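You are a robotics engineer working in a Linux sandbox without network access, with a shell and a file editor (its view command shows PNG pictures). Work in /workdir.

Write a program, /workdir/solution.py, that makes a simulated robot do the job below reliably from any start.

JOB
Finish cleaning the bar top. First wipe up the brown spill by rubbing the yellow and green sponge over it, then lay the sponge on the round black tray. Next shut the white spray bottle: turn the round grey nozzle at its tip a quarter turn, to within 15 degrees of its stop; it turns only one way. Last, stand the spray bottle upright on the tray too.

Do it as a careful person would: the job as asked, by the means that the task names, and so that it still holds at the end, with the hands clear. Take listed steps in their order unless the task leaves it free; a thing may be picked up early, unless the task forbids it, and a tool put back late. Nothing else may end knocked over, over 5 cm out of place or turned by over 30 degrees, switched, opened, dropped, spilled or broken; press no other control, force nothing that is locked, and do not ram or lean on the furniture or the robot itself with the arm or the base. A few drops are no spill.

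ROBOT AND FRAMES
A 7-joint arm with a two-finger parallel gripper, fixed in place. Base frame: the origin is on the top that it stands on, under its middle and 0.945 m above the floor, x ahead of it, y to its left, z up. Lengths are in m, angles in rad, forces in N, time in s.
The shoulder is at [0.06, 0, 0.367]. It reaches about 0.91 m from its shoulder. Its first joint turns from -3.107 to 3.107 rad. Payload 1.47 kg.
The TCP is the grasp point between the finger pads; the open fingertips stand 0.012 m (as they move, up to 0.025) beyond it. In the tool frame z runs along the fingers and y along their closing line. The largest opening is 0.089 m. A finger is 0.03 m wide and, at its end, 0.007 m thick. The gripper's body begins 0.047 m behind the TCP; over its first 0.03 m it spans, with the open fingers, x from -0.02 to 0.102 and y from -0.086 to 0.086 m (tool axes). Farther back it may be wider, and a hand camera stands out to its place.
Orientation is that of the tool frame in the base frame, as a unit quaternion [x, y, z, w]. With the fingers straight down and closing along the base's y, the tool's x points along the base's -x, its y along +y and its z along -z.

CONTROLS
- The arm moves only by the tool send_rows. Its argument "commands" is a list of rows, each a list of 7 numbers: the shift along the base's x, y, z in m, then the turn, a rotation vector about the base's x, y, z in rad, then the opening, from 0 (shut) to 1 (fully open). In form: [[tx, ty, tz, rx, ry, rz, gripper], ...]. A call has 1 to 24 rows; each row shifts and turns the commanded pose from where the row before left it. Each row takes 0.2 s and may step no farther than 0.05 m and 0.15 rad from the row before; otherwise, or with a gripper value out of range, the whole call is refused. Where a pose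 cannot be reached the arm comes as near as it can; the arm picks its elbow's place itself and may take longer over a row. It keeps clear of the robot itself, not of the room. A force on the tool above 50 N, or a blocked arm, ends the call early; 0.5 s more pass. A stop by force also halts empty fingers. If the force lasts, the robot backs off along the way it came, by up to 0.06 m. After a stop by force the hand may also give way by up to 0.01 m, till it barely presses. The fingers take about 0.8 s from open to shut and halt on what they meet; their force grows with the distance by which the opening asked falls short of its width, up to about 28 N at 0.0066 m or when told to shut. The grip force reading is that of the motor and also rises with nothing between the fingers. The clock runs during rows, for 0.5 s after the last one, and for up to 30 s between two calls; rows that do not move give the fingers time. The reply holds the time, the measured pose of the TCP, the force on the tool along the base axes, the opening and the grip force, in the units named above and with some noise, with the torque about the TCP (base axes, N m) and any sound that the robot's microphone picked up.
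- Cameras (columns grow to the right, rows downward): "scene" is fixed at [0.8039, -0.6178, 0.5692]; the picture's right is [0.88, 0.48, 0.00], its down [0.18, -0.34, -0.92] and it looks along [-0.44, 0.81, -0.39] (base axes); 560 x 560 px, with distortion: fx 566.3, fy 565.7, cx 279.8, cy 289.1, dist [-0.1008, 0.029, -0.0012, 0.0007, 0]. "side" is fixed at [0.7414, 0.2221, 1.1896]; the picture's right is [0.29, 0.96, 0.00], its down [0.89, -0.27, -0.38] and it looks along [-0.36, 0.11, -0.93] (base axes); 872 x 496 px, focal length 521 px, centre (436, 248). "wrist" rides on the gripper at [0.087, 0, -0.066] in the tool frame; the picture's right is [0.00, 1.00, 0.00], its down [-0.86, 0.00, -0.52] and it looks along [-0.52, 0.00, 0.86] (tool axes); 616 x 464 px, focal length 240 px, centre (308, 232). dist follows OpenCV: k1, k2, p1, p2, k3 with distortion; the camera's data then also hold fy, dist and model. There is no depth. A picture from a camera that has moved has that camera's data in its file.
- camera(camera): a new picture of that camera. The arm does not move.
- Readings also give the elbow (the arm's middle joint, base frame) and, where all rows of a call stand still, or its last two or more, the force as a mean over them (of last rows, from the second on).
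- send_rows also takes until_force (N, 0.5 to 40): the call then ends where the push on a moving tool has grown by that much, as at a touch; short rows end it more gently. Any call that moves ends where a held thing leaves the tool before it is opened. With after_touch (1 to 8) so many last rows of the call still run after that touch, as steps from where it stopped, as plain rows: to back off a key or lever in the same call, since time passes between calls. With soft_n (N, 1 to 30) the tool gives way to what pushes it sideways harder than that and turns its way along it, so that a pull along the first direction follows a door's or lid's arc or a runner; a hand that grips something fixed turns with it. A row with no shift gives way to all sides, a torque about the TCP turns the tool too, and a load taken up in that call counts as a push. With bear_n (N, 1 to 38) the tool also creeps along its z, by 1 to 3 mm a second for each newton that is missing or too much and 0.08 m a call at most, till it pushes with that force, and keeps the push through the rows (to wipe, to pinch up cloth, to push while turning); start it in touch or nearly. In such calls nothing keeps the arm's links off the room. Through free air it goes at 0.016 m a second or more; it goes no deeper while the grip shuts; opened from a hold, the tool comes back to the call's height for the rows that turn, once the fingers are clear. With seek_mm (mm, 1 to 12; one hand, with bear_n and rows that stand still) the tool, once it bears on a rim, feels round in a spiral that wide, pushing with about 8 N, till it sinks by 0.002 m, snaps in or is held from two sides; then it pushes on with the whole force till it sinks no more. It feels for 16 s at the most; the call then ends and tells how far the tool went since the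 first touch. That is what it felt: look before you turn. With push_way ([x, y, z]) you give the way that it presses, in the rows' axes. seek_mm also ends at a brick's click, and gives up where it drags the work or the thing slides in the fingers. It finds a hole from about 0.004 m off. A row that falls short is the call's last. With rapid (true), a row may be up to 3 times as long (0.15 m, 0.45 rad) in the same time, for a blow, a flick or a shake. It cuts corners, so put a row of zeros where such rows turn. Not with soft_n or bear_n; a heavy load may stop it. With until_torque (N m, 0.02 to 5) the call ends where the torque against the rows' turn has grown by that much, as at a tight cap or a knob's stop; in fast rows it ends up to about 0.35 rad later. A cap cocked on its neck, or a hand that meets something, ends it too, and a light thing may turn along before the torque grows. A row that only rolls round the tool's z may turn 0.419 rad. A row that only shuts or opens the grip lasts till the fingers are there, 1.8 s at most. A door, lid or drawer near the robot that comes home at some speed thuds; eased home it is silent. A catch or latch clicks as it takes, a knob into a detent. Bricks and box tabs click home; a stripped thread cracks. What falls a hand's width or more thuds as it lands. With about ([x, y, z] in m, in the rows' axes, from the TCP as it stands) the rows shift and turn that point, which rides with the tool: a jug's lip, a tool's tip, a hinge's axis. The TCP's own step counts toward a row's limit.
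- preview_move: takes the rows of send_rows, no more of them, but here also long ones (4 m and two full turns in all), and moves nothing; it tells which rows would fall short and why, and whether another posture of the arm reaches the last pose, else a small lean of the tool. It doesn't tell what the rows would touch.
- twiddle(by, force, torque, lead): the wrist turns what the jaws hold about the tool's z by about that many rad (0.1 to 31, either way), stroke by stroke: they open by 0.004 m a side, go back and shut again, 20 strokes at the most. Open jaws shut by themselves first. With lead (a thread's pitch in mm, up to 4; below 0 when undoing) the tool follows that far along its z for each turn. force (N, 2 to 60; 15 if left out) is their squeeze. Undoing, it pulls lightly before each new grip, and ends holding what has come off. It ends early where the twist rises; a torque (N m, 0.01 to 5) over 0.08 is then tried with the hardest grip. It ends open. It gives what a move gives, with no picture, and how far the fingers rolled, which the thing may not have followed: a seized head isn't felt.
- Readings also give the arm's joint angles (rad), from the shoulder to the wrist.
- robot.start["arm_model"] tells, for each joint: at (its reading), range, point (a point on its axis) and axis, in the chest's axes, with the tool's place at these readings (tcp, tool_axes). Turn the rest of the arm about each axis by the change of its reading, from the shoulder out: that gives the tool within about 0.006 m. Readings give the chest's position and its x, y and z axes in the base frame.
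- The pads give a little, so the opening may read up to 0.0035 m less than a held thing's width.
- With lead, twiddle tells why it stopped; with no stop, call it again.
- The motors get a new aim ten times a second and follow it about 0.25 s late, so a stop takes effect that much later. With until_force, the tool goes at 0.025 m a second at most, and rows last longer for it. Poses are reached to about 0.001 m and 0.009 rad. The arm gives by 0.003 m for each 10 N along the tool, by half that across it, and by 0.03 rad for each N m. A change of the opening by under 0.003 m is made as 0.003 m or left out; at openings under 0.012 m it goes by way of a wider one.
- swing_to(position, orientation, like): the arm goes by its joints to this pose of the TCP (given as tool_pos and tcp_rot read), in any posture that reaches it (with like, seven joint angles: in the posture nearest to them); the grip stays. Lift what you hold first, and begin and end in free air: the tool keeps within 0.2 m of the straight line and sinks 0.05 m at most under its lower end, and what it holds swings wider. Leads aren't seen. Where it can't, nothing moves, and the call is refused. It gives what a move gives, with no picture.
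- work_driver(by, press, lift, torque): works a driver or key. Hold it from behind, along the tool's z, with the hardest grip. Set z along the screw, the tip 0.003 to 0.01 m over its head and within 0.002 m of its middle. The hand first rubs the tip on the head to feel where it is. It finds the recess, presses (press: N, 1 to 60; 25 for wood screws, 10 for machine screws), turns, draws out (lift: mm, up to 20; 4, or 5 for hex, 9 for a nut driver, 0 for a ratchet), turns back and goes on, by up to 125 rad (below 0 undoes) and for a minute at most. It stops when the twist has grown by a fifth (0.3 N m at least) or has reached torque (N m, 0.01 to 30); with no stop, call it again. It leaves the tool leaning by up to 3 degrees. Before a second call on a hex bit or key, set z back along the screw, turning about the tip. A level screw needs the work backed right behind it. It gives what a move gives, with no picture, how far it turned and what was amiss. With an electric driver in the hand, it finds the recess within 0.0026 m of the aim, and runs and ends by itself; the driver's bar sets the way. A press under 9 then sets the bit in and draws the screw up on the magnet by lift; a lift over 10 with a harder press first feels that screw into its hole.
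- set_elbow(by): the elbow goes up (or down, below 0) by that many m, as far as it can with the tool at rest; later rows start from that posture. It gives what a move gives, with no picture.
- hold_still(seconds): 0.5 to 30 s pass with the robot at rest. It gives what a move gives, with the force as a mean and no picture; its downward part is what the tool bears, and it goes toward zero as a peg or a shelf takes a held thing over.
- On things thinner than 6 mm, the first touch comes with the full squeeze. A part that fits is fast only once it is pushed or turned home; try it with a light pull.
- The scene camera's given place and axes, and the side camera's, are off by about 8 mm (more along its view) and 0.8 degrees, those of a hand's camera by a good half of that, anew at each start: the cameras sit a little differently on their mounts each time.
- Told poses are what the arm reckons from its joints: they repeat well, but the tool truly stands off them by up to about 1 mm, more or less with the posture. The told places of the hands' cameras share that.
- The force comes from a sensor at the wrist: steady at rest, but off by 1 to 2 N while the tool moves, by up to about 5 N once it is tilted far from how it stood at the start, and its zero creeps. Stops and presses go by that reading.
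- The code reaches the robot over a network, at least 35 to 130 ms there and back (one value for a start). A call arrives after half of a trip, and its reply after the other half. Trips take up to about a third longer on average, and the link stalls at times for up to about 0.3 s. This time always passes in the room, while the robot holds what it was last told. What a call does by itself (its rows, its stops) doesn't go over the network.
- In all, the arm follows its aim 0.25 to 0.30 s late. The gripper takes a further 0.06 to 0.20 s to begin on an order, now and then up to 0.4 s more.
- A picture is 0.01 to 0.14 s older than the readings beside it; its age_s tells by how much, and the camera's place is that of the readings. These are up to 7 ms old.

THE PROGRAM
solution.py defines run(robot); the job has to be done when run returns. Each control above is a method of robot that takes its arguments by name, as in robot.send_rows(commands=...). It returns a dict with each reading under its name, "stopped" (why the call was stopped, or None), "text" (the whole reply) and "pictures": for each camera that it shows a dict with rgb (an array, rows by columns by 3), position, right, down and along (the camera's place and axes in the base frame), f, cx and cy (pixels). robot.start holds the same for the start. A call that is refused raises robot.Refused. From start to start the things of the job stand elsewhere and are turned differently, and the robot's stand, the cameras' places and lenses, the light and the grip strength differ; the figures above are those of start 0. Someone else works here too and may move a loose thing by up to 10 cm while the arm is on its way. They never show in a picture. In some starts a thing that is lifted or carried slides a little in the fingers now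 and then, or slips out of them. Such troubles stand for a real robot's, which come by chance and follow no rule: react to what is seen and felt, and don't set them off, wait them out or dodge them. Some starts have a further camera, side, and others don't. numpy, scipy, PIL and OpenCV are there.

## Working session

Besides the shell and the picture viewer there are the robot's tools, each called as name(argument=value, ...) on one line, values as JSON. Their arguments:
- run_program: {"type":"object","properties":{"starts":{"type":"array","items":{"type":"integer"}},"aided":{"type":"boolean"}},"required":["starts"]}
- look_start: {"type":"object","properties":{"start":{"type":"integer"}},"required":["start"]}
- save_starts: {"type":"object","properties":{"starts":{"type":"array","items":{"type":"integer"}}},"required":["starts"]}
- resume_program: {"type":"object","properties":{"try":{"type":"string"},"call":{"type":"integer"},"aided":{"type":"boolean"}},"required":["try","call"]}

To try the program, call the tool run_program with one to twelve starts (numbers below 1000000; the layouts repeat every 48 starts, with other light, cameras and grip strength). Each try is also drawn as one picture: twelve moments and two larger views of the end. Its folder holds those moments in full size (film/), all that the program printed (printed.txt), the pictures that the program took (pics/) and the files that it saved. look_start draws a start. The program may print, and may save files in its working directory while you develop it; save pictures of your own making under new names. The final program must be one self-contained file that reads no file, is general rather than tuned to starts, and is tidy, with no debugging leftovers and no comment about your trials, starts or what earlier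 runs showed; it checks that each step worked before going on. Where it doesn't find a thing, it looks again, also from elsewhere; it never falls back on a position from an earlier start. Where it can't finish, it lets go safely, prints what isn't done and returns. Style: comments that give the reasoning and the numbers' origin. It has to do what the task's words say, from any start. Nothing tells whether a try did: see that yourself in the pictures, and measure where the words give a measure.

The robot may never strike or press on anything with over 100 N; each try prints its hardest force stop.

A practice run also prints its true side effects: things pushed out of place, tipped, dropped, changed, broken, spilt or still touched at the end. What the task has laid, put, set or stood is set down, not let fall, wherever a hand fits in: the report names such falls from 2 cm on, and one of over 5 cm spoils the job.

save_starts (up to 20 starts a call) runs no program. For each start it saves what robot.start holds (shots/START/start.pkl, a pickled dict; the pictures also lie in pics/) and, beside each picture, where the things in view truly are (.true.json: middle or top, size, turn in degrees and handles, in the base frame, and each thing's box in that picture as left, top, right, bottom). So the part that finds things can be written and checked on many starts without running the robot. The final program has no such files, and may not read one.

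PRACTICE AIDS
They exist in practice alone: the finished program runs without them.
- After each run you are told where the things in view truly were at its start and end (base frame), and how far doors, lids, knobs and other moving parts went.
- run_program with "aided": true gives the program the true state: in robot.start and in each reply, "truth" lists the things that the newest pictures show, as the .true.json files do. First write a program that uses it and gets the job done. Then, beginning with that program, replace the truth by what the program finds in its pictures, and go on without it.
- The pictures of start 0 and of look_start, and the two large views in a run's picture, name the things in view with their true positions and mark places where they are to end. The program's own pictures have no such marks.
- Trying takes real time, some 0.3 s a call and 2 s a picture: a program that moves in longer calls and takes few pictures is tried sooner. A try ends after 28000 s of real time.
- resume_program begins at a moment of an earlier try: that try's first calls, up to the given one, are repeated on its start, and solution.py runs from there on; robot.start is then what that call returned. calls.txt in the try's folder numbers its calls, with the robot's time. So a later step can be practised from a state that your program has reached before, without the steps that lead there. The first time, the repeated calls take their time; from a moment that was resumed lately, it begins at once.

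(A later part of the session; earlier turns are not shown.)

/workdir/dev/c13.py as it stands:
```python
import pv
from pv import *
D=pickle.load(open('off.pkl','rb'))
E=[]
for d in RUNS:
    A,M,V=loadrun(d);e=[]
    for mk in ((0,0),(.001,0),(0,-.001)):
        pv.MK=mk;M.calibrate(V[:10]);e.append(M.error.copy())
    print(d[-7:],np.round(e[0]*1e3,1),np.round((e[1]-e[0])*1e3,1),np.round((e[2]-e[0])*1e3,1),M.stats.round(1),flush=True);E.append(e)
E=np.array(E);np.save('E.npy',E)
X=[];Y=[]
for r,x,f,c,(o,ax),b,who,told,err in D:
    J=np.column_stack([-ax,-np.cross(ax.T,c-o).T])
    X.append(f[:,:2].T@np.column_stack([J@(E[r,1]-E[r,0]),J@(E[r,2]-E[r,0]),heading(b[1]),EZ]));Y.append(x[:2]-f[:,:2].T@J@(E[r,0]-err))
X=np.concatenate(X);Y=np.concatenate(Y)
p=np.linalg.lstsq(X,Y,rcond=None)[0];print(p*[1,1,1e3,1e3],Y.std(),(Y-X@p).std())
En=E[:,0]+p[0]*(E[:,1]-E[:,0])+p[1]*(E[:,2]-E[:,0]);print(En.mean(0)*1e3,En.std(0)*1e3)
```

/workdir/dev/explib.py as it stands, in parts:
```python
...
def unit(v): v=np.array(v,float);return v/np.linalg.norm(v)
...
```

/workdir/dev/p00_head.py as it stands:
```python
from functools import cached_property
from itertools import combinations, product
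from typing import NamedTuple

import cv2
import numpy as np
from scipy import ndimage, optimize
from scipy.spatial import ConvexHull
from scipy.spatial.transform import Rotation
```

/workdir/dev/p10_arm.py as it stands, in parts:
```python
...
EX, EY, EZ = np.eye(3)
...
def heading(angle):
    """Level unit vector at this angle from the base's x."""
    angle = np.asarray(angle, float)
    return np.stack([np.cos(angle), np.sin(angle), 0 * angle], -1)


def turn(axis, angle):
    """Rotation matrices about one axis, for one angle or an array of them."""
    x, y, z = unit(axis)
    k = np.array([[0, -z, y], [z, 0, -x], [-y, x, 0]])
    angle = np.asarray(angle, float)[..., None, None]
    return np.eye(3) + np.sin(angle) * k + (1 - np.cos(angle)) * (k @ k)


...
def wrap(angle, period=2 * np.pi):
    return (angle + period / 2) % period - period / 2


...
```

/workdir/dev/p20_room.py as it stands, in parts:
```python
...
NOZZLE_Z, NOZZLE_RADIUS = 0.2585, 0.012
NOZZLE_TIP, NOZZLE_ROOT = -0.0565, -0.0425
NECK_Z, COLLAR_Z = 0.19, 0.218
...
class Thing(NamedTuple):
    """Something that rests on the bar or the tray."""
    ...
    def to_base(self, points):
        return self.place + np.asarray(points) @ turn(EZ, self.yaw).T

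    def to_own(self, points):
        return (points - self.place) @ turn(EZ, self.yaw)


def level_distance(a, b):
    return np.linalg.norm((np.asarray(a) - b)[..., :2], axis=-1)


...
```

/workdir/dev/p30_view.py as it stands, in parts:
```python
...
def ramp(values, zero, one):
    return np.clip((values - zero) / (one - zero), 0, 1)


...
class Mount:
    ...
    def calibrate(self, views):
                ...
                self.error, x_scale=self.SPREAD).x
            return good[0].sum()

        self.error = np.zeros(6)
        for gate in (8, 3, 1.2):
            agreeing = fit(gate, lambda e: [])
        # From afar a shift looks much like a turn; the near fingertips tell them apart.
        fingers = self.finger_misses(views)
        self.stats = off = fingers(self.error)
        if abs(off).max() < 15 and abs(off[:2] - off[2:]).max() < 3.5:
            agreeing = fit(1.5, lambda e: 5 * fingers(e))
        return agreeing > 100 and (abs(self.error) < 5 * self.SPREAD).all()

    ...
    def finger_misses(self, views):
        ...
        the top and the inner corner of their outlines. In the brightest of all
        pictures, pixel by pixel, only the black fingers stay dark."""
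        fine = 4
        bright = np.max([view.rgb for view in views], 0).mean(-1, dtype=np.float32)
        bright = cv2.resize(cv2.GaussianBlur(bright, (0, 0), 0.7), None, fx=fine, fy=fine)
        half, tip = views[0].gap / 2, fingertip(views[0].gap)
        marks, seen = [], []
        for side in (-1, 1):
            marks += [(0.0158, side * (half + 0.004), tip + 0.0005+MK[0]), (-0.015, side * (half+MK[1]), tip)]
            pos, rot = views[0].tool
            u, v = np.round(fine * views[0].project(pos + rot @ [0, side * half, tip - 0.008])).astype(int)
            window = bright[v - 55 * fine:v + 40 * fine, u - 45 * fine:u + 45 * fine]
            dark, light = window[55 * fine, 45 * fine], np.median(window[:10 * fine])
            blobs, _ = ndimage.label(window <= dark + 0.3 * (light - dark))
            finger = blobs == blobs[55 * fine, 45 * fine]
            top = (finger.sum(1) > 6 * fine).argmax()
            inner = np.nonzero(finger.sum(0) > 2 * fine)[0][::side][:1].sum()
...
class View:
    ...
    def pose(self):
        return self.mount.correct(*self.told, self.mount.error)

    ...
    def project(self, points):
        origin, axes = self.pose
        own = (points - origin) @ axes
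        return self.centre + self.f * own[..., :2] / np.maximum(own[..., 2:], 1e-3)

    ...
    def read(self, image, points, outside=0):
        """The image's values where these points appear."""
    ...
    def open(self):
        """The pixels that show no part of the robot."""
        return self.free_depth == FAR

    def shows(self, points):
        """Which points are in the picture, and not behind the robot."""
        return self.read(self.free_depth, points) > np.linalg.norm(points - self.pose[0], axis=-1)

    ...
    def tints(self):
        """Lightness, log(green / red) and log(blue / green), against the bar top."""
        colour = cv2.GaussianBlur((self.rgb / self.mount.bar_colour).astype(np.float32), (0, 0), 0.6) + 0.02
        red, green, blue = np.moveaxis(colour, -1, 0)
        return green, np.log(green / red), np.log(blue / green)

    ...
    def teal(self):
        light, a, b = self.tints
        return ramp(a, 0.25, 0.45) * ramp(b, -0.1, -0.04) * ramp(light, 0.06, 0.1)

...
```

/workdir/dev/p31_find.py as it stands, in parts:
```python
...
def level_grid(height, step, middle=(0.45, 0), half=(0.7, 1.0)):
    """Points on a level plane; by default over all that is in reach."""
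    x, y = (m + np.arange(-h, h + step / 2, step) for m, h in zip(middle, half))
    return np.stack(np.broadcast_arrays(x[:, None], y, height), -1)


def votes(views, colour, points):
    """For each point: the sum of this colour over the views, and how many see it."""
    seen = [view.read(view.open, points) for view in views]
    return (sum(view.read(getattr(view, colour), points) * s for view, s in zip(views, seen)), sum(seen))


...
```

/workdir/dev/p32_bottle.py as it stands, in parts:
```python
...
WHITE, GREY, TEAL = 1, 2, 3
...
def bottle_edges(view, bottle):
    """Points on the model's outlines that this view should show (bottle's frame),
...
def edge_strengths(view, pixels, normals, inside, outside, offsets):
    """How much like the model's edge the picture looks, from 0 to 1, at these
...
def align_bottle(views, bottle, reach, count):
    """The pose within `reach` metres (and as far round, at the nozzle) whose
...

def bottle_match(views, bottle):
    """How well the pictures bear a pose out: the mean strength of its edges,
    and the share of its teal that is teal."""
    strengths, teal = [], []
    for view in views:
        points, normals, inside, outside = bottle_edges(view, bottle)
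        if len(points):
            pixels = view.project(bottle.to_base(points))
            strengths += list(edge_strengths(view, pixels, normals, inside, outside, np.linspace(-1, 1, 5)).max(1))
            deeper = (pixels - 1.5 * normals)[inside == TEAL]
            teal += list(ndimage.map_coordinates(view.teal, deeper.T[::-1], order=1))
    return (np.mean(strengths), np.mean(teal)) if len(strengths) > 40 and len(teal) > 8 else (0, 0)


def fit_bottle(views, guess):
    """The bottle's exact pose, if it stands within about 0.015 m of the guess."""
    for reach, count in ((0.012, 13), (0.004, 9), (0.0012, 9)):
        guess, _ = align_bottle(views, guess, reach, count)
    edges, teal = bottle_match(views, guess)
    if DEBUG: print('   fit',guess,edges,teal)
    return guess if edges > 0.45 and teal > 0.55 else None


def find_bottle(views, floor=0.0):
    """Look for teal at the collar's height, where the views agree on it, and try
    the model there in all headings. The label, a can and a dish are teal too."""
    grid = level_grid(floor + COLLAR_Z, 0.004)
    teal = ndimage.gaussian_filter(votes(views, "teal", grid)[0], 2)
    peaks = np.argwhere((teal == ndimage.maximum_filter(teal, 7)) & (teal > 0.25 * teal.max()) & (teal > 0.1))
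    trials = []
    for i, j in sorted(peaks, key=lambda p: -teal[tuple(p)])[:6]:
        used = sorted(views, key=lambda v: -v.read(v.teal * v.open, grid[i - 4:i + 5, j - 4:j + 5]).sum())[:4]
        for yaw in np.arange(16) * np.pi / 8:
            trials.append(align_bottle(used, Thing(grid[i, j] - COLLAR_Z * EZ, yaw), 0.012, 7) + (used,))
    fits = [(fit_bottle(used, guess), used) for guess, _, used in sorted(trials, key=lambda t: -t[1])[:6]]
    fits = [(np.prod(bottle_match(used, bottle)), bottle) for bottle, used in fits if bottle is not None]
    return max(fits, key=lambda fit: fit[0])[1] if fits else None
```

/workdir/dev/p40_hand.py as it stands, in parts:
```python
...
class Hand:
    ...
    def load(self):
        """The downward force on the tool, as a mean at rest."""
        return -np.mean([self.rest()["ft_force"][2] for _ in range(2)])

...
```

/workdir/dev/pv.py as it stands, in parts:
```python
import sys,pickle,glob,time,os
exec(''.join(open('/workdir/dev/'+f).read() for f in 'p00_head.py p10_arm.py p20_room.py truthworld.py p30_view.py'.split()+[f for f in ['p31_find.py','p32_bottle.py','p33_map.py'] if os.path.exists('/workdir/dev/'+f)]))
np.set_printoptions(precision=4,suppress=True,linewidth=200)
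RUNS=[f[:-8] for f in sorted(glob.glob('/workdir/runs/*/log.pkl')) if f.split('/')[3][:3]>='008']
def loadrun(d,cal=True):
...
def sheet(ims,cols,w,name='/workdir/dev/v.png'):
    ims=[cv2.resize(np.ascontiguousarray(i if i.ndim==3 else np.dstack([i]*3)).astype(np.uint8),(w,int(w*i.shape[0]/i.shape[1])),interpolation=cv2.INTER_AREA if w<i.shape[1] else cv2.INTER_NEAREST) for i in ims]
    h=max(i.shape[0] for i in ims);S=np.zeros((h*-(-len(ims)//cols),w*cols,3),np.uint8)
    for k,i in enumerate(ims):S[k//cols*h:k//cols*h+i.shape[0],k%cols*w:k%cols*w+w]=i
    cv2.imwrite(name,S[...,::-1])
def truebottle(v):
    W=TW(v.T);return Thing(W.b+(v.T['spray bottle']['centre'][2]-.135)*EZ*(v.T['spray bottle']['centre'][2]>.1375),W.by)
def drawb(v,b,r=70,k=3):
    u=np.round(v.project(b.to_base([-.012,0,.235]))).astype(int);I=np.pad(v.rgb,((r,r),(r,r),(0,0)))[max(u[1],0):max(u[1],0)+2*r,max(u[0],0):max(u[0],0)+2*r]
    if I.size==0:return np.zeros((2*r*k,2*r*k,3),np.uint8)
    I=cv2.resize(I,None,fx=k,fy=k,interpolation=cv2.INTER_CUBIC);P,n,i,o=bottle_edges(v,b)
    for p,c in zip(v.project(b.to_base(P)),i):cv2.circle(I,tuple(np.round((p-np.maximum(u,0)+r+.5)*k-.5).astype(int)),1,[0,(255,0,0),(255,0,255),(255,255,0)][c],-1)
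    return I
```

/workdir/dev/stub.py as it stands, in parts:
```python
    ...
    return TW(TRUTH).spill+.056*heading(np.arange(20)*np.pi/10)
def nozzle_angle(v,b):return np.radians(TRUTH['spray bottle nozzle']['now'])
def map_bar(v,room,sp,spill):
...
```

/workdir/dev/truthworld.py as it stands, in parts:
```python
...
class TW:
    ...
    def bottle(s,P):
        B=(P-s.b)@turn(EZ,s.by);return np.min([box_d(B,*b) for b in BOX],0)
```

```bash
cd /workdir/dev; sed -i 's/abs(off\[:2\] - off\[2:\]).max() < 3.5/abs(off[:2] - off[2:]).max() < 5/' p30_view.py; sed -i 's/((0,0),(.001,0),(0,-.001))/((-.001,.001),(0,.001),(-.001,.0015))/' c13.py; OMP_NUM_THREADS=1 python3 c13.py
```

```text
_start0 [-0.8  4.3  4.7 -0.6 -0.6 -1.8] [ 0.  -0.8  0.  -1.  -0.1 -0.1] [ 0.5 -3.2  1.9 -4.  -1.  -0.5] [ 7.5 -3.5  8.1  2.1]
_start1 [-0.9 -3.7 -0.1 -1.2 -1.4 -3.5] [ 0.  -0.9  0.1 -2.  -0.   0.4] [-0.1  2.5  2.9  1.4  0.2  0.7] [-4.1 -3.  -4.3  3.8]
_start2 [-0.2 -3.3 13.5 -4.5 10.3  4.6] [0. 0. 0. 0. 0. 0.] [0. 0. 0. 0. 0. 0.] [ 1.4 -0.3  1.8  7.9]
_start3 [ 0.8 -2.7  4.   0.8 -6.6 10.8] [0. 0. 0. 0. 0. 0.] [0. 0. 0. 0. 0. 0.] [-0.9 -5.4 -1.5  2.3]
start52 [ 1.4 -0.7 -7.1  4.9  5.3 -2.4] [ 0.1 -0.6  0.1 -0.4 -0.1  0.1] [-0.1  0.1  2.2  0.1  0.2  0.2] [ 0.6 -2.9  0.5  3.1]
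start53 [ 0.  -1.  -0.3  8.8  2.6  7.6] [0. 0. 0. 0. 0. 0.] [0. 0. 0. 0. 0. 0.] [-5.4 -3.8 -5.7  3.6]
start54 [ 1.8 -2.2 -4.8  1.7  6.5  5.6] [ 0.  -0.7  0.   0.1  0.   0.2] [-0.1 -0.2 -1.4  0.7  0.7  0. ] [-1.3  2.5 -1.6  6.8]
start55 [-2.4 -6.   3.1  3.6  3.9 -1.9] [-0.  -0.8  0.1 -1.1  0.2  0.1] [ 1.2  1.3  2.4  1.7 -1.2  0.1] [-1.5 -5.4 -1.3  1.1]
start56 [-0.  -4.3 -8.   7.2  1.2  4.8] [ 0.  -0.8  0.  -0.8 -0.  -0. ] [ 0.5 -0.7  2.1 -0.8 -0.7 -0.3] [ 2.5 -3.4  2.5  1.9]
start57 [ 0.5 -3.6  1.3  0.1 -6.8 -0.3] [-0.  -0.8  0.1 -0.7  0.1 -0. ] [-0.   0.3  2.2  0.4  0.2  0.6] [ 0.8 -2.9  0.3  3. ]
start61 [-0.5 -0.8 -0.  -0.8 -7.2 -6.8] [-0.1 -0.5  0.2  0.5  0.4  0.1] [ 0.6 -2.1  2.4 -0.4 -0.1 -0.1] [ 5.9 -4.4  6.3  1.7]
start64 [ 3.2 -2.6  3.6 -2.6 -2.   9.6] [ 0.  -0.8  0.  -0.8 -0.  -0. ] [ 0.3 -0.2  2.4 -0.1 -0.6 -0.5] [ 1.8 -3.9  2.   2.8]
start67 [-1.3 -4.5  4.8 -2.  -7.5 -2.6] [0. 0. 0. 0. 0. 0.] [0. 0. 0. 0. 0. 0.] [-1.  -4.9 -0.8  3.1]
start70 [-0.7 -1.3 16.4  1.2 -1.1  1.5] [0. 0. 0. 0. 0. 0.] [0. 0. 0. 0. 0. 0.] [-6.3 -4.1 -6.5  4.6]
start83 [ 1.4 -0.4  6.8 -2.9 -6.   1.2] [-0.  -0.7  0.  -0.6  0.1  0.1] [ 0.4  0.   2.2  0.1 -0.2  0.1] [ 1.2 -4.1  1.2  2.4]
start86 [ 0.5  2.3 -2.6  0.2  0.6  5.7] [ 0.  -0.8  0.  -1.  -0.  -0. ] [-0.2 -1.2  2.5 -1.2 -0.1 -0.2] [ 3.6 -3.   3.5  3.8]
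[-1.5272 -0.0045  0.1904  0.0078] 0.001013694162011436 0.0008890313448101182
[ 0.1734 -1.1216  2.1381  1.6285 -0.5913  1.9395] [1.3036 2.6327 6.4009 3.6279 5.2807 5.0053]
```

```bash
cd /workdir/dev; sed -i 's/abs(off\[:2\] - off\[2:\]).max() < 5/abs(off[:2] - off[2:]).max() < 50/' p30_view.py; sed -i 's/((-.001,.001),(0,.001),(-.001,.0015))/((0,0),(.001,0),(0,.001))/' c13.py; cat >> c13.py <<'E'
X=[];Y=[]
for r,x,f,c,(o,ax),b,who,told,err in D:
    J=np.column_stack([-ax,-np.cross(ax.T,c-o).T])
    X.append(f[:,:2].T@np.column_stack([J,heading(b[1]),EZ]));Y.append(x[:2]-f[:,:2].T@J@(En[r]-err))
X=np.concatenate(X);Y=np.concatenate(Y)
p=np.linalg.lstsq(X,Y,rcond=None)[0];print(p*1e3,Y.std(),(Y-X@p).std())
E
OMP_NUM_THREADS=1 python3 c13.py
```

```text
_start0 [-0.8  4.   6.9 -0.9 -0.8 -2. ] [ 0.  -0.7  0.  -0.9 -0.1 -0. ] [-0.  -0.4 -2.2 -0.7  0.1  0.1] [ 5.8 -2.4  6.4  1.1]
_start1 [-0.8 -3.8  2.5 -1.1 -1.7 -3.4] [-0.  -0.9  0.1 -1.5  0.2  0. ] [-0.  -0.8 -2.5 -2.2  0.3  0.3] [-5.8 -2.  -6.   2.7]
_start2 [ 1.4 -3.7 12.7 -5.1 10.8  6. ] [ 0.  -0.7 -0.   0.5  0.  -0. ] [ 0.  -0.5 -2.4  0.6  0.1  0.1] [-0.6  0.8 -0.2  6.7]
_start3 [-0.1 -4.3  3.2 -0.4 -5.8 10.4] [ 0.1 -0.6  0.   0.4 -0.2  0.1] [ 0.  -0.5 -2.2 -0.3 -0.2 -0. ] [-2.6 -4.3 -3.2  1.2]
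start52 [ 1.4 -1.  -4.9  4.8  5.3 -2.3] [ 0.1 -0.7  0.  -0.5 -0.2  0. ] [ 0.1 -0.4 -2.1 -0.3 -0.1 -0. ] [-0.9 -2.  -1.   2.1]
start53 [-0.1 -4.2 -1.2  9.3  2.7  6.5] [ 0.  -0.7 -0.   0.2  0.  -0. ] [-0.  -0.6 -2.7  0.2  0.1 -0.1] [-7.  -2.8 -7.3  2.6]
start54 [ 1.7 -2.3 -2.1  1.9  7.1  5.3] [ 0.2 -0.7  0.1 -0.3 -1.2  0.5] [ 0.2 -0.5 -2.7 -0.1 -0.6  0.4] [-2.8  3.4 -3.1  5.8]
start55 [-2.4 -6.2  5.5  3.1  4.4 -1.6] [-0.  -0.8  0.  -0.9  0.  -0. ] [-0.  -0.6 -2.2 -0.5 -0.2 -0.2] [-3.2 -4.4 -3.   0.1]
start56 [ 0.  -4.5 -5.6  7.   0.9  4.5] [ 0.  -0.8  0.  -0.9 -0.  -0. ] [-0.  -0.6 -2.3 -0.6  0.2  0.3] [ 0.9 -2.4  1.   1. ]
start57 [ 0.5 -3.8  3.7  0.3 -6.5 -0.2] [ 0.  -0.9  0.  -1.6 -0.1 -0.1] [ 0.  -0.6 -2.3 -0.8 -0.2 -0.1] [-0.9 -1.9 -1.5  1.9]
start61 [-0.4 -1.   2.3 -0.8 -7.3 -6.7] [-0.1 -0.5  0.1  0.6  0.5  0. ] [-0.1 -0.3 -2.2  0.5  0.6  0.1] [ 4.3 -3.4  4.7  0.7]
start64 [ 3.2 -2.8  5.8 -2.7 -2.3  9.4] [ 0.  -0.8  0.  -0.9 -0.   0. ] [ 0.  -0.6 -2.2 -0.7  0.2  0.2] [ 0.1 -2.8  0.3  1.7]
start67 [-1.8 -5.9  3.9 -2.9 -7.  -2.5] [-0.  -0.7  0.   0.  -0.  -0.1] [-0.1 -0.8 -2.4 -1.8  0.3  0.1] [-2.7 -3.8 -2.5  2.1]
start70 [-0.6 -4.9 15.8 -1.9 -1.8  0.6] [ 0.  -0.8 -0.  -0.2  0.   0.2] [-0.  -0.6 -2.3 -0.2  0.1  0.1] [-8.2 -2.9 -8.5  3.4]
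start83 [ 1.4 -0.6  9.  -3.1 -5.8  1.3] [-0.  -0.7  0.  -0.7  0.   0.1] [ 0.  -0.5 -2.2 -0.5 -0.2 -0.1] [-0.5 -3.1 -0.6  1.3]
start86 [ 0.5  2.  -0.5  0.   0.4  5.5] [-0.  -0.7 -0.  -0.9  0.  -0. ] [-0.  -0.5 -2.1 -0.8  0.1  0.1] [ 2.  -2.   1.9  2.8]
[-3.2711  1.4124  0.2815  0.272 ] 0.0009413793424706567 0.0006284004120574397
[ 0.1332 -1.0844  0.2111  1.274  -0.2035  1.8869] [1.3389 2.7753 5.7297 4.3635 5.6388 4.7485]
[ 0.5301 -1.0157 -0.2849 -5.5413 -3.1767  0.5692  0.3385  0.3605] 0.0006741054505134235 0.0006115239124039191
```

```bash
cd /workdir/dev; python3 - <<'E'
s=open('p30_view.py').read()
s=s.replace("marks += [(0.0158, side * (half + 0.004), tip + 0.0005+MK[0]), (-0.015, side * (half+MK[1]), tip)]","marks += [(0.0133, side * (half + 0.004), tip), (-0.0133, side * (half + 0.001), tip)]")
s=s.replace("self.stats = off = fingers","off = fingers").replace("abs(off[:2] - off[2:]).max() < 50","abs(off[0] - off[2]) < 3")
open('p30_view.py','w').write(s)
E
rm ../runs/*/mount.npy
cat > c14.py <<'E'
import pv
from pv import *
def err(b,v):
    if b is None:return 'NONE'
    T=truebottle(v);return '(%s %.1f %.2f %.2f)'%(' '.join('%.1f'%x for x in T.to_own(b.to_base([NOZZLE_ROOT,0,0]))[:2]*1e3-[NOZZLE_ROOT*1e3,0]),np.degrees(wrap(b.yaw-T.yaw)),*bottle_match([v],b))
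rng=np.random.default_rng(0)
for d in RUNS[int(sys.argv[1])::2]:
    A,M,V=loadrun(d);t=time.time();b=find_bottle(V[:10]);t=time.time()-t
    out=[d[-7:],'%.1fs'%t,err(b,V[9])[:-11]]
    S=[v for v in V if 'study' in v.who]
    g=b or truebottle(V[9]);out+=['study1',err(fit_bottle(S[:1],g),S[0]),'study2',err(fit_bottle(S[:2],g),S[0])]
    print(*out);out=[]
    for v in V:
        if 'in_place' in v.who:
            T=truebottle(v);g=Thing(T.place+rng.normal(size=3)*[.003,.003,0],T.yaw+rng.normal()*.04);out.append(err(fit_bottle([v],g),v))
    print('      ',*out,flush=True)
E
export OMP_NUM_THREADS=1; python3 c14.py 0 > o0.txt & python3 c14.py 1 > o1.txt; wait; cat o0.txt o1.txt
```

```text
_start0 1.2s (0.2 -1.0 0.7 study1 (0.9 0.2 0.7 0.72 0.91) study2 (1.0 0.8 -0.6 0.73 0.91)
       (1.4 0.4 -0.7 0.68 0.57) (1.4 0.4 -0.4 0.73 0.77) (0.1 1.2 1.4 0.72 0.85) (0.3 -3.8 8.1 0.68 0.95)
_start2 1.1s (-0.1 1.6 -0.7 study1 (-0.1 0.7 0.6 0.69 0.88) study2 (-0.1 0.7 0.6 0.69 0.88)
       (0.6 -0.0 1.1 0.72 0.70) (-0.1 0.4 -0.5 0.74 0.92) (0.0 -0.3 0.4 0.72 0.92) (1.3 -1.1 0.3 0.65 0.71)
start52 0.9s (2.9 0.1 0.2 study1 (1.2 -0.2 0.2 0.74 0.91) study2 (1.3 1.2 -0.6 0.71 0.84)
       (-4.2 2.0 -0.5 0.74 0.90) (-2.4 1.5 -0.4 0.69 0.82) (1.9 -3.9 3.1 0.64 0.98) (0.8 -1.9 2.7 0.68 0.93)
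start54 1.4s  study1 (0.7 -0.9 1.3 0.67 0.82) study2 (-0.3 0.0 0.0 0.65 0.73)
       NONE NONE (1.3 1.0 -0.2 0.73 0.83) (1.8 1.5 -2.0 0.68 0.86)
start56 1.4s (1.0 -0.5 1.8 study1 (0.6 2.6 -1.1 0.80 1.00) study2 (1.2 0.4 1.4 0.79 1.00)
       (-0.1 0.5 0.9 0.73 1.00) (0.4 0.6 0.3 0.72 1.00) (0.3 0.4 0.8 0.74 0.97) (2.4 -4.0 5.5 0.68 0.92)
start61 1.1s (1.0 -0.1 0.7 study1 (0.7 0.2 0.7 0.78 0.93) study2 (0.7 1.1 -0.5 0.77 0.92)
       (0.9 1.5 -1.2 0.70 0.96) (1.4 1.1 -0.9 0.69 0.89) (0.6 1.5 0.3 0.74 0.96) (0.6 0.9 1.1 0.75 0.84)
start67 1.0s (-0.6 0.8 -0.6 study1 (-0.8 0.3 0.7 0.77 0.97) study2 (-0.6 0.8 -0.6 0.77 0.94)
       (-1.3 0.3 -0.3 0.70 0.78) (-1.1 -0.0 0.1 0.70 0.78) (-0.3 0.6 -1.1 0.70 0.72) (0.5 -1.0 -0.1 0.72 0.82)
start83 1.0s (-0.7 1.0 -1.2 study1 (-0.7 -0.2 1.3 0.77 0.99) study2 (-0.7 0.0 0.0 0.76 0.97)
       (-2.0 1.3 -0.5 0.72 0.99) (-1.6 1.4 0.1 0.71 0.99) (0.2 -0.8 -0.2 0.66 0.94) (1.4 -2.1 1.5 0.65 0.74)
_start1 0.8s (0.5 -0.4 0.7 study1 (0.0 -0.9 0.7 0.68 0.73) study2 (0.0 -0.3 -0.1 0.68 0.73)
       NONE (1.1 -0.0 -0.4 0.70 0.82) (-0.6 -1.4 0.1 0.75 0.93) (-0.2 -0.6 0.5 0.70 0.81)
_start3 0.7s (0.8 -1.2 0.6 study1 (0.6 -2.7 2.2 0.77 0.95) study2 (0.2 -1.1 -0.7 0.78 0.93)
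       (-0.0 -1.0 -0.2 0.78 0.90) (0.0 -0.9 0.0 0.80 1.00) (1.6 -2.2 2.6 0.64 0.86) (0.4 -2.6 2.4 0.70 0.95)
start53 1.2s (-2.7 -0.2 0.4 study1 (-2.0 -0.3 0.4 0.66 0.88) study2 (-1.7 -0.4 0.4 0.66 0.88)
       (-1.2 0.2 0.8 0.74 0.96) NONE (-1.5 0.1 0.1 0.74 0.97) NONE (-0.7 -2.8 3.6 0.66 0.88) (-0.8 -2.1 2.2 0.71 0.80)
start55 0.8s (-0.0 0.5 -0.4 study1 (-0.6 -0.6 -0.4 0.72 0.89) study2 (-0.2 -0.1 -0.4 0.72 0.86)
       (0.5 -0.4 -0.2 0.72 0.96) (0.1 -0.3 -0.2 0.68 0.82) (-0.3 -0.2 0.5 0.72 0.86) (-0.0 -0.8 -0.1 0.68 0.84)
start57 1.7s (-0.1 0.2 0.6 study1 (-0.3 -0.2 0.6 0.69 0.75) study2 (-0.3 -0.2 0.6 0.69 0.75)
       (0.2 -0.2 -0.1 0.64 0.78) (0.2 -0.2 -0.1 0.64 0.83) (0.7 0.2 -0.3 0.64 0.79) (0.6 0.4 -0.5 0.63 0.83) (0.4 0.6 1.1 0.69 0.72) (-0.2 -1.8 2.7 0.66 0.70)
start64 1.0s (1.2 3.0 -1.8 study1 (0.8 1.6 -0.0 0.79 0.96) study2 (0.6 2.0 -1.1 0.78 0.93)
       (1.1 1.6 -0.7 0.65 0.75) (0.8 1.1 -0.8 0.65 0.93) (0.4 1.8 0.9 0.74 0.87) (0.3 1.0 0.3 0.67 0.61)
start70 1.0s (0.0 -1.8 -0.3 study1 (1.0 -1.0 1.0 0.67 0.77) study2 (0.7 -1.0 1.0 0.67 0.76)
       NONE (-0.4 -0.9 0.5 0.72 0.73) (0.4 0.1 0.5 0.64 0.74) (-1.1 0.3 1.5 0.61 0.68)
start86 1.3s (1.0 1.0 -1.8 study1 (1.1 -0.2 0.8 0.72 0.84) study2 (0.7 0.1 -0.5 0.72 0.79)
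       NONE NONE (0.4 0.9 1.5 0.70 0.82) (1.1 -0.5 0.9 0.71 0.78)
```

```bash
cd /workdir/dev; cat > c15.py <<'E'
import pv
from pv import *
ims=[];pv.DEBUG=1
for s,ks in ((54,(0,1)),(1,(0,)),(53,(1,)),(70,(0,)),(86,(0,))):
    A,M,V=loadrun(s);S=[v for v in V if 'in_place' in v.who]
    if s==54:find_bottle(V[:10]);print(truebottle(V[0]))
    for k in ks:
        v=S[k];T=truebottle(v);print(s,k,bottle_match([v],T));fit_bottle([v],T);ims.append(drawb(v,T,80,3))
        r=v.rgb;v.rgb=(np.dstack([v.teal,np.clip(v.tints[1],0,1),np.clip(v.tints[2]*2+.5,0,1)])*255).astype(np.uint8);ims.append(drawb(v,T,80,3));v.rgb=r
sheet(ims,4,400)
E
OMP_NUM_THREADS=1 python3 c15.py
```

```text
   fit Thing(place=array([0.206, 0.162, 0.   ]), yaw=np.float64(3.178736179732962), rest='flat') 0.4122150032246171 0.15028284
   fit Thing(place=array([0.206, 0.162, 0.   ]), yaw=np.float64(3.1793704313675706), rest='flat') 0.4120229576446232 0.15008838
   fit Thing(place=array([0.234, 0.162, 0.   ]), yaw=np.float64(0.044444444444444446), rest='flat') 0.6137406433912151 0.5261147
   fit Thing(place=array([0.205, 0.163, 0.   ]), yaw=np.float64(3.148893571891069), rest='flat') 0.416265155735703 0.17192253
   fit Thing(place=array([0.2033, 0.165 , 0.    ]), yaw=np.float64(2.7717500457479), rest='flat') 0.3847217052349742 0.3147521
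   fit Thing(place=array([0.182 , 0.1563, 0.    ]), yaw=np.float64(3.393657483653908), rest='flat') 0.35711104763810647 0.18759336
Thing(place=array([0.235, 0.163, 0.   ]), yaw=np.float64(0.0), rest='flat')
54 0 (0, 0)
   fit Thing(place=array([0.235 , 0.1637, 0.    ]), yaw=np.float64(0.015555555555555559), rest='flat') 0 0
54 1 (0, 0)
   fit Thing(place=array([0.2357, 0.1637, 0.    ]), yaw=np.float64(0.0066666666666666645), rest='flat') 0 0
1 0 (np.float64(0.6826340585836569), np.float32(0.4843446))
   fit Thing(place=array([0.2769, 0.245 , 0.    ]), yaw=np.float64(0.35096358736325367), rest='flat') 0.6661743425714344 0.52061015
53 1 (0, 0)
   fit Thing(place=array([ 0.8108, -0.0348,  0.    ]), yaw=np.float64(1.8151424220741028), rest='flat') 0 0
70 0 (np.float64(0.600779215009852), np.float32(0.42364195))
   fit Thing(place=array([0.3453, 0.3017, 0.    ]), yaw=np.float64(-0.010786625853276631), rest='flat') 0.6029656621912415 0.37248677
86 0 (np.float64(0.5829654804897523), np.float32(0.44305778))
   fit Thing(place=array([0.322 , 0.2929, 0.    ]), yaw=np.float64(0.10471975511965978), rest='flat') 0.58810730906079 0.4284028
```

View /workdir/dev/v.png

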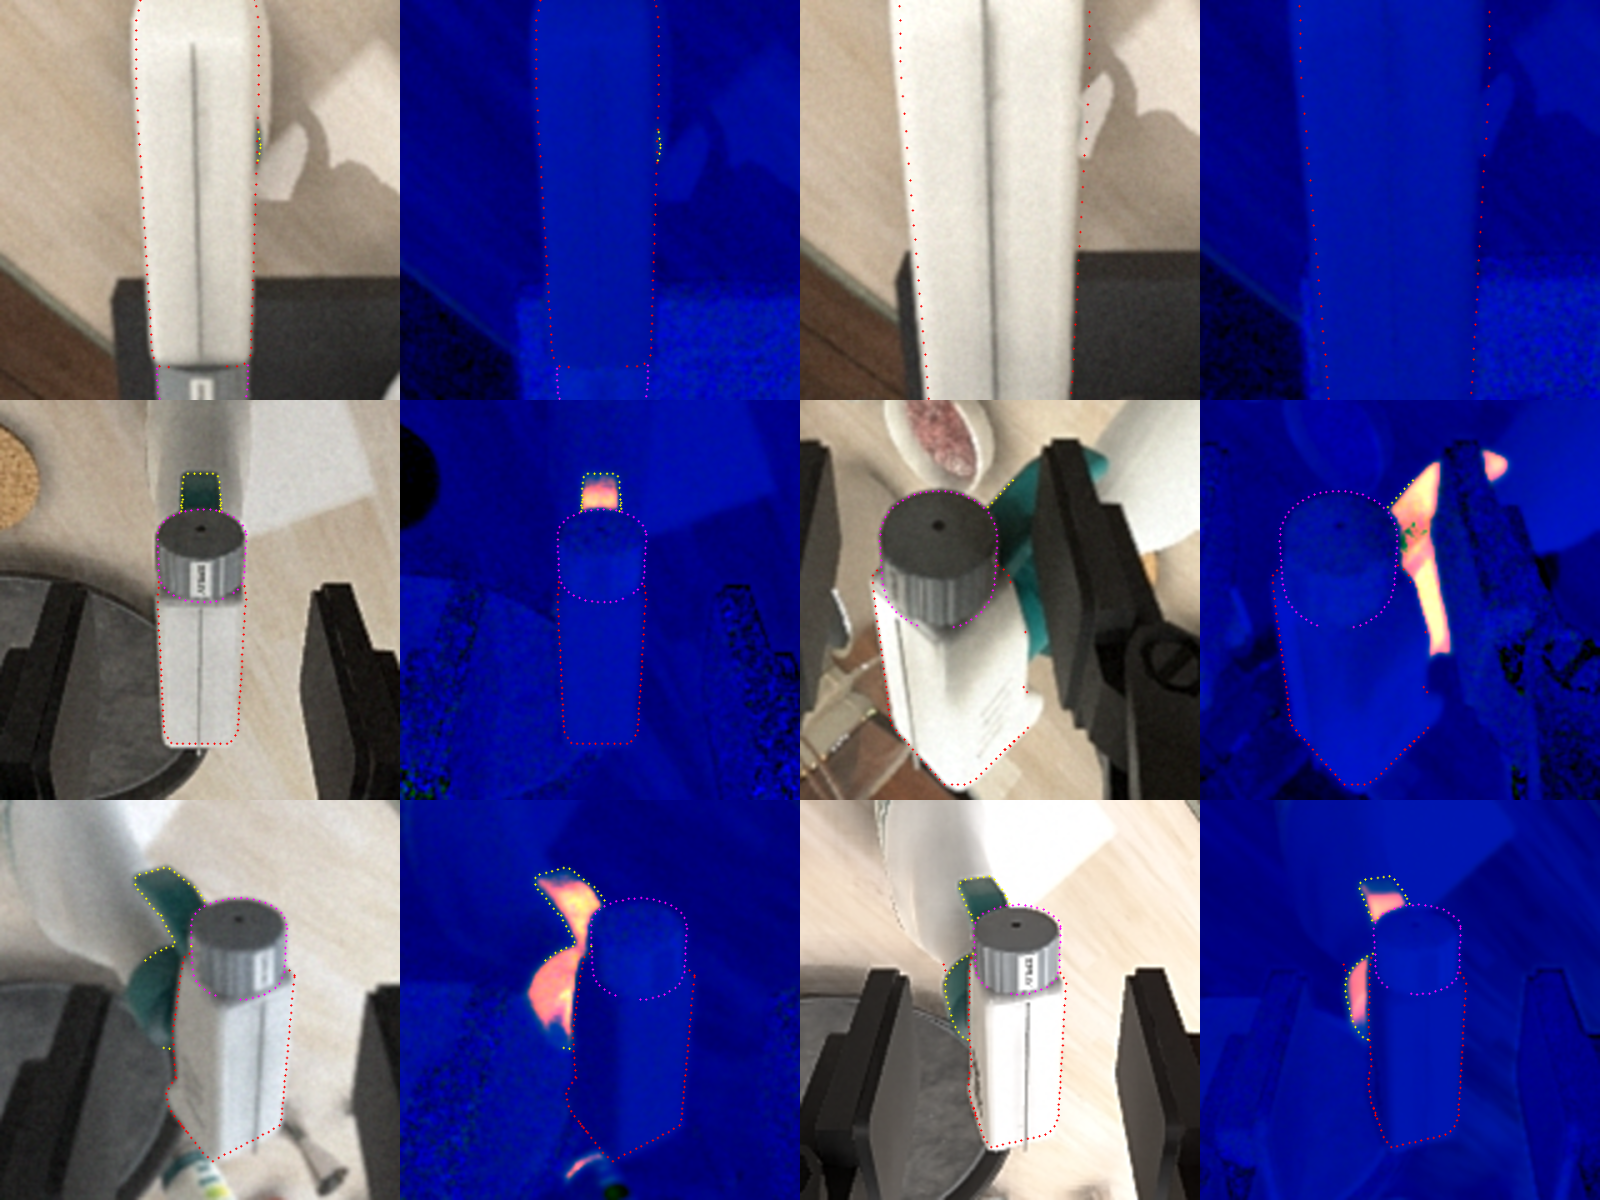

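```bash
cd /workdir/dev; python3 - <<'E'
s=open('p30_view.py').read()
s=s.replace("ramp(a, 0.25, 0.45) * ramp(b, -0.1, -0.04)","ramp(a, 0.17, 0.35) * ramp(b, -0.1, -0.04)")
open('p30_view.py','w').write(s)
E
cat > c16.py <<'E'
import pv
from pv import *
def stats(views,b):
    E=[];K=[];Tl=[];O=[];W=[]
    for v in views:
        P,n,i,o=bottle_edges(v,b)
        if not len(P):continue
        px=v.project(b.to_base(P));st=edge_strengths(v,px,n,i,o,np.array([-1,-.5,0,.5,1,-3.5,3.5]));m=st[:,:5].max(1)
        E+=list(m);K+=list(m-st[:,5:].max(1))
        t=edge_strengths(v,px,n[:,::-1]*[1,-1],0*i,0*o,np.array([0.]))[:,0];nn=edge_strengths(v,px,n,0*i,0*o,np.array([-1,-.5,0,.5,1])).max(1)
        O+=list((nn>t+.15)&(nn>st[:,5:].min(1)+.1))
        d=(px-1.5*n);Tl+=list(ndimage.map_coordinates(v.teal,d[i==TEAL].T[::-1],order=1))
        a=v.tints;W+=list(ndimage.map_coordinates(np.hypot(a[1]-.06,a[2]-.06),d[i!=TEAL].T[::-1],order=1)<.13)
    return [len(E),np.mean(E or 0),np.mean(K or 0),np.mean(O or 0),np.mean(Tl) if len(Tl)>8 else 1,np.mean(W or 0)]
def fit(views,g):
    for reach, count in ((0.012, 13), (0.004, 9), (0.0012, 9)):g,_=align_bottle(views,g,reach,count)
    return g
rng=np.random.default_rng(0);R=[]
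for d in RUNS[int(sys.argv[1])::2]:
    A,M,V=loadrun(d)
    for v in V:
        if 'in_place' in v.who or 'study' in v.who:
            T=truebottle(v);R.append([1,'study' in v.who,0]+stats([v],fit([v],T)))
            for k in range(4):
                g=Thing(T.place+heading(rng.random()*7)*rng.uniform(.02,.07),T.yaw+rng.normal()*.4);b=fit([v],g)
                if level_distance(b.to_base([-.03,0,0]),T.to_base([-.03,0,0]))>.008:R.append([0,'study' in v.who,level_distance(b.to_base([NOZZLE_ROOT,0,0]),g.to_base([NOZZLE_ROOT,0,0]))]+stats([v],b))
np.save('R%s.npy'%sys.argv[1],np.array(R,float))
E
export OMP_NUM_THREADS=1; python3 c16.py 0 & python3 c16.py 1; wait; python3 - <<'E'
import numpy as np
np.set_printoptions(precision=2,suppress=True,linewidth=200)
R=np.vstack([np.load('R0.npy'),np.load('R1.npy')])
for k,n in enumerate('n edge peak orient teal white'.split()):
    print(n,np.percentile(R[R[:,0]==1,3+k],[0,2,10,50]),np.percentile(R[R[:,0]==0,3+k],[50,90,98,100]))
N=R[R[:,0]==0];print(N[np.argsort(-N[:,6])[:15]]);P=R[R[:,0]==1];print(P[np.argsort(P[:,6])[:8]])
E
```

```text
n [124. 132. 158. 197.] [189.   277.7  308.74 340.  ]
edge [0.6  0.63 0.66 0.72] [0.28 0.36 0.47 0.55]
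peak [0.21 0.28 0.36 0.42] [0.03 0.08 0.12 0.19]
orient [0.77 0.8  0.83 0.88] [0.34 0.46 0.55 0.68]
teal [0.67 0.72 0.82 0.93] [0.14 0.44 0.95 1.  ]
white [0.78 0.85 0.9  0.98] [0.79 0.97 1.   1.  ]
[[  0.     0.     0.02 262.     0.53   0.16   0.68   0.5    0.76]
 [  0.     0.     0.02 137.     0.46   0.04   0.64   0.     0.56]
 [  0.     0.     0.03 183.     0.52   0.19   0.62   0.9    0.83]
 [  0.     0.     0.01 207.     0.5    0.19   0.62   0.99   0.72]
 [  0.     0.     0.02 291.     0.46   0.13   0.59   0.56   0.89]
 [  0.     0.     0.01  89.     0.5    0.04   0.58   0.     0.71]
 [  0.     0.     0.02 128.     0.36   0.12   0.56   0.     1.  ]
 [  0.     0.     0.01  68.     0.51   0.04   0.56   0.     0.76]
 [  0.     0.     0.   110.     0.33   0.13   0.55   0.     0.97]
 [  0.     0.     0.01 148.     0.4    0.04   0.55   0.63   0.18]
 [  0.     0.     0.02  87.     0.47   0.08   0.55   0.12   0.88]
 [  0.     0.     0.01 128.     0.26   0.05   0.55   0.     1.  ]
 [  0.     0.     0.01 145.     0.51   0.15   0.54   1.     0.98]
 [  0.     0.     0.01 114.     0.21   0.05   0.54   0.     1.  ]
 [  0.     0.     0.01  75.     0.51   0.04   0.53   1.     0.17]]
[[  1.     0.     0.   169.     0.72   0.3    0.77   0.9    0.95]
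 [  1.     0.     0.   266.     0.72   0.38   0.79   0.91   0.96]
 [  1.     0.     0.   167.     0.7    0.38   0.8    0.83   0.97]
 [  1.     0.     0.   287.     0.73   0.38   0.8    0.88   0.91]
 [  1.     0.     0.   281.     0.65   0.26   0.8    0.91   0.78]
 [  1.     0.     0.   261.     0.67   0.3    0.8    0.97   0.84]
 [  1.     0.     0.   291.     0.64   0.3    0.8    0.82   0.91]
 [  1.     1.     0.   195.     0.7    0.4    0.81   0.93   0.94]]
```

```bash
cd /workdir/dev; python3 - <<'E'
s=open('p32_bottle.py').read()
a=s.index('def bottle_match');
s=s[:a]+'''def bottle_match(views, bottle):
    """How well the pictures bear a pose out: the mean strength of its edges,
    marked down where too little of its teal is teal. A true pose scores 0.6 to
    0.8, chance edges about 0.3."""
    strengths, teal = [], []
    for view in views:
        points, normals, inside, outside = bottle_edges(view, bottle)
        if len(points):
            pixels = view.project(bottle.to_base(points))
            strengths += list(edge_strengths(view, pixels, normals, inside, outside, np.linspace(-1, 1, 5)).max(1))
            deeper = (pixels - 1.5 * normals)[inside == TEAL]
            teal += list(ndimage.map_coordinates(view.teal, deeper.T[::-1], order=1))
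    if len(strengths) < 60:
        return 0.0
    return np.mean(strengths) * (min(1, np.mean(teal) / 0.6) if len(teal) > 8 else 1)


def fit_bottle(views, guess):
    """The bottle's exact pose, if it stands within about 0.015 m of the guess."""
    for reach, count in ((0.012, 13), (0.004, 9), (0.0012, 9)):
        guess, _ = align_bottle(views, guess, reach, count)
    if DEBUG: print('   fit',guess,bottle_match(views, guess))
    return guess if bottle_match(views, guess) > 0.5 else None


def find_bottle(views, guess=None):
    """Look for teal at the collar's height, where the views agree on it, and try
    the model there in all headings. The label, a can and a dish are teal too."""
    grid = level_grid(COLLAR_Z + (guess.place[2] if guess else 0), 0.004)
    teal = ndimage.gaussian_filter(votes(views, "teal", grid)[0], 2)
    peaks = np.argwhere((teal == ndimage.maximum_filter(teal, 7)) & (teal > 0.25 * teal.max()) & (teal > 0.1))
    trials = []
    for i, j in sorted(peaks, key=lambda p: -teal[tuple(p)])[:8]:
        round_it = grid[max(i - 4, 0):i + 5, max(j - 4, 0):j + 5]
        used = sorted(views, key=lambda v: -(v.read(v.teal, round_it) * v.shows(round_it)).sum())[:4]
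        for yaw in np.arange(20) * np.pi / 10:
            trials.append(align_bottle(used, Thing(grid[i, j] - COLLAR_Z * EZ, yaw), 0.012, 7) + (used,))
    starts = [(start, used) for start, _, used in sorted(trials, key=lambda t: -t[1])[:8]]
    fits = [(fit_bottle(used, start), used) for start, used in starts + [(guess, views)] if start]
    return max((fit for fit in fits if fit[0]), key=lambda fit: bottle_match(fit[1], fit[0]), default=[None])[0]

'''
s=s.replace('votes(views, "teal", grid)','votes(views, "teal", grid)')
open('p32_bottle.py','w').write(s)
s=open('p31_find.py').read()
s=s.replace("seen = [view.read(view.open, points) for view in views]","seen = [view.shows(points).astype(np.float32) for view in views]")
open('p31_find.py','w').write(s)
E
cat > c17.py <<'E'
import pv
from pv import *
ims=[]
for d in RUNS:
    A,M,V=loadrun(d);S=[v for v in V if 'study' in v.who]
    for pair in (S[:2],S[-2:]):
        b=fit_bottle(pair,truebottle(pair[0]))
        for v in pair:
            ph=np.radians(np.arange(-130,130,1.));xs=np.arange(NOZZLE_TIP-.001,NOZZLE_ROOT+.001,.00021)
            n=np.stack([0*ph,np.sin(ph),np.cos(ph)],-1);P=b.to_base(xs[:,None,None]*EX+NOZZLE_Z*EZ+.012*n)
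            f=(unit(v.pose[0]-P)*(n@turn(EZ,b.yaw).T)).sum(-1)
            I=(v.read(v.rgb,P)*(f>.15)[...,None]).astype(np.uint8).copy();I[:4,130]=I[:4,40]=I[:4,220]=(255,0,0)
            cv2.putText(I,'%d'%v.T['spray bottle nozzle']['now'],(2,70),0,.4,(255,255,0));ims.append(I)
sheet(ims,4,390)
E
OMP_NUM_THREADS=1 python3 c17.py
```

```text
(no output)
```

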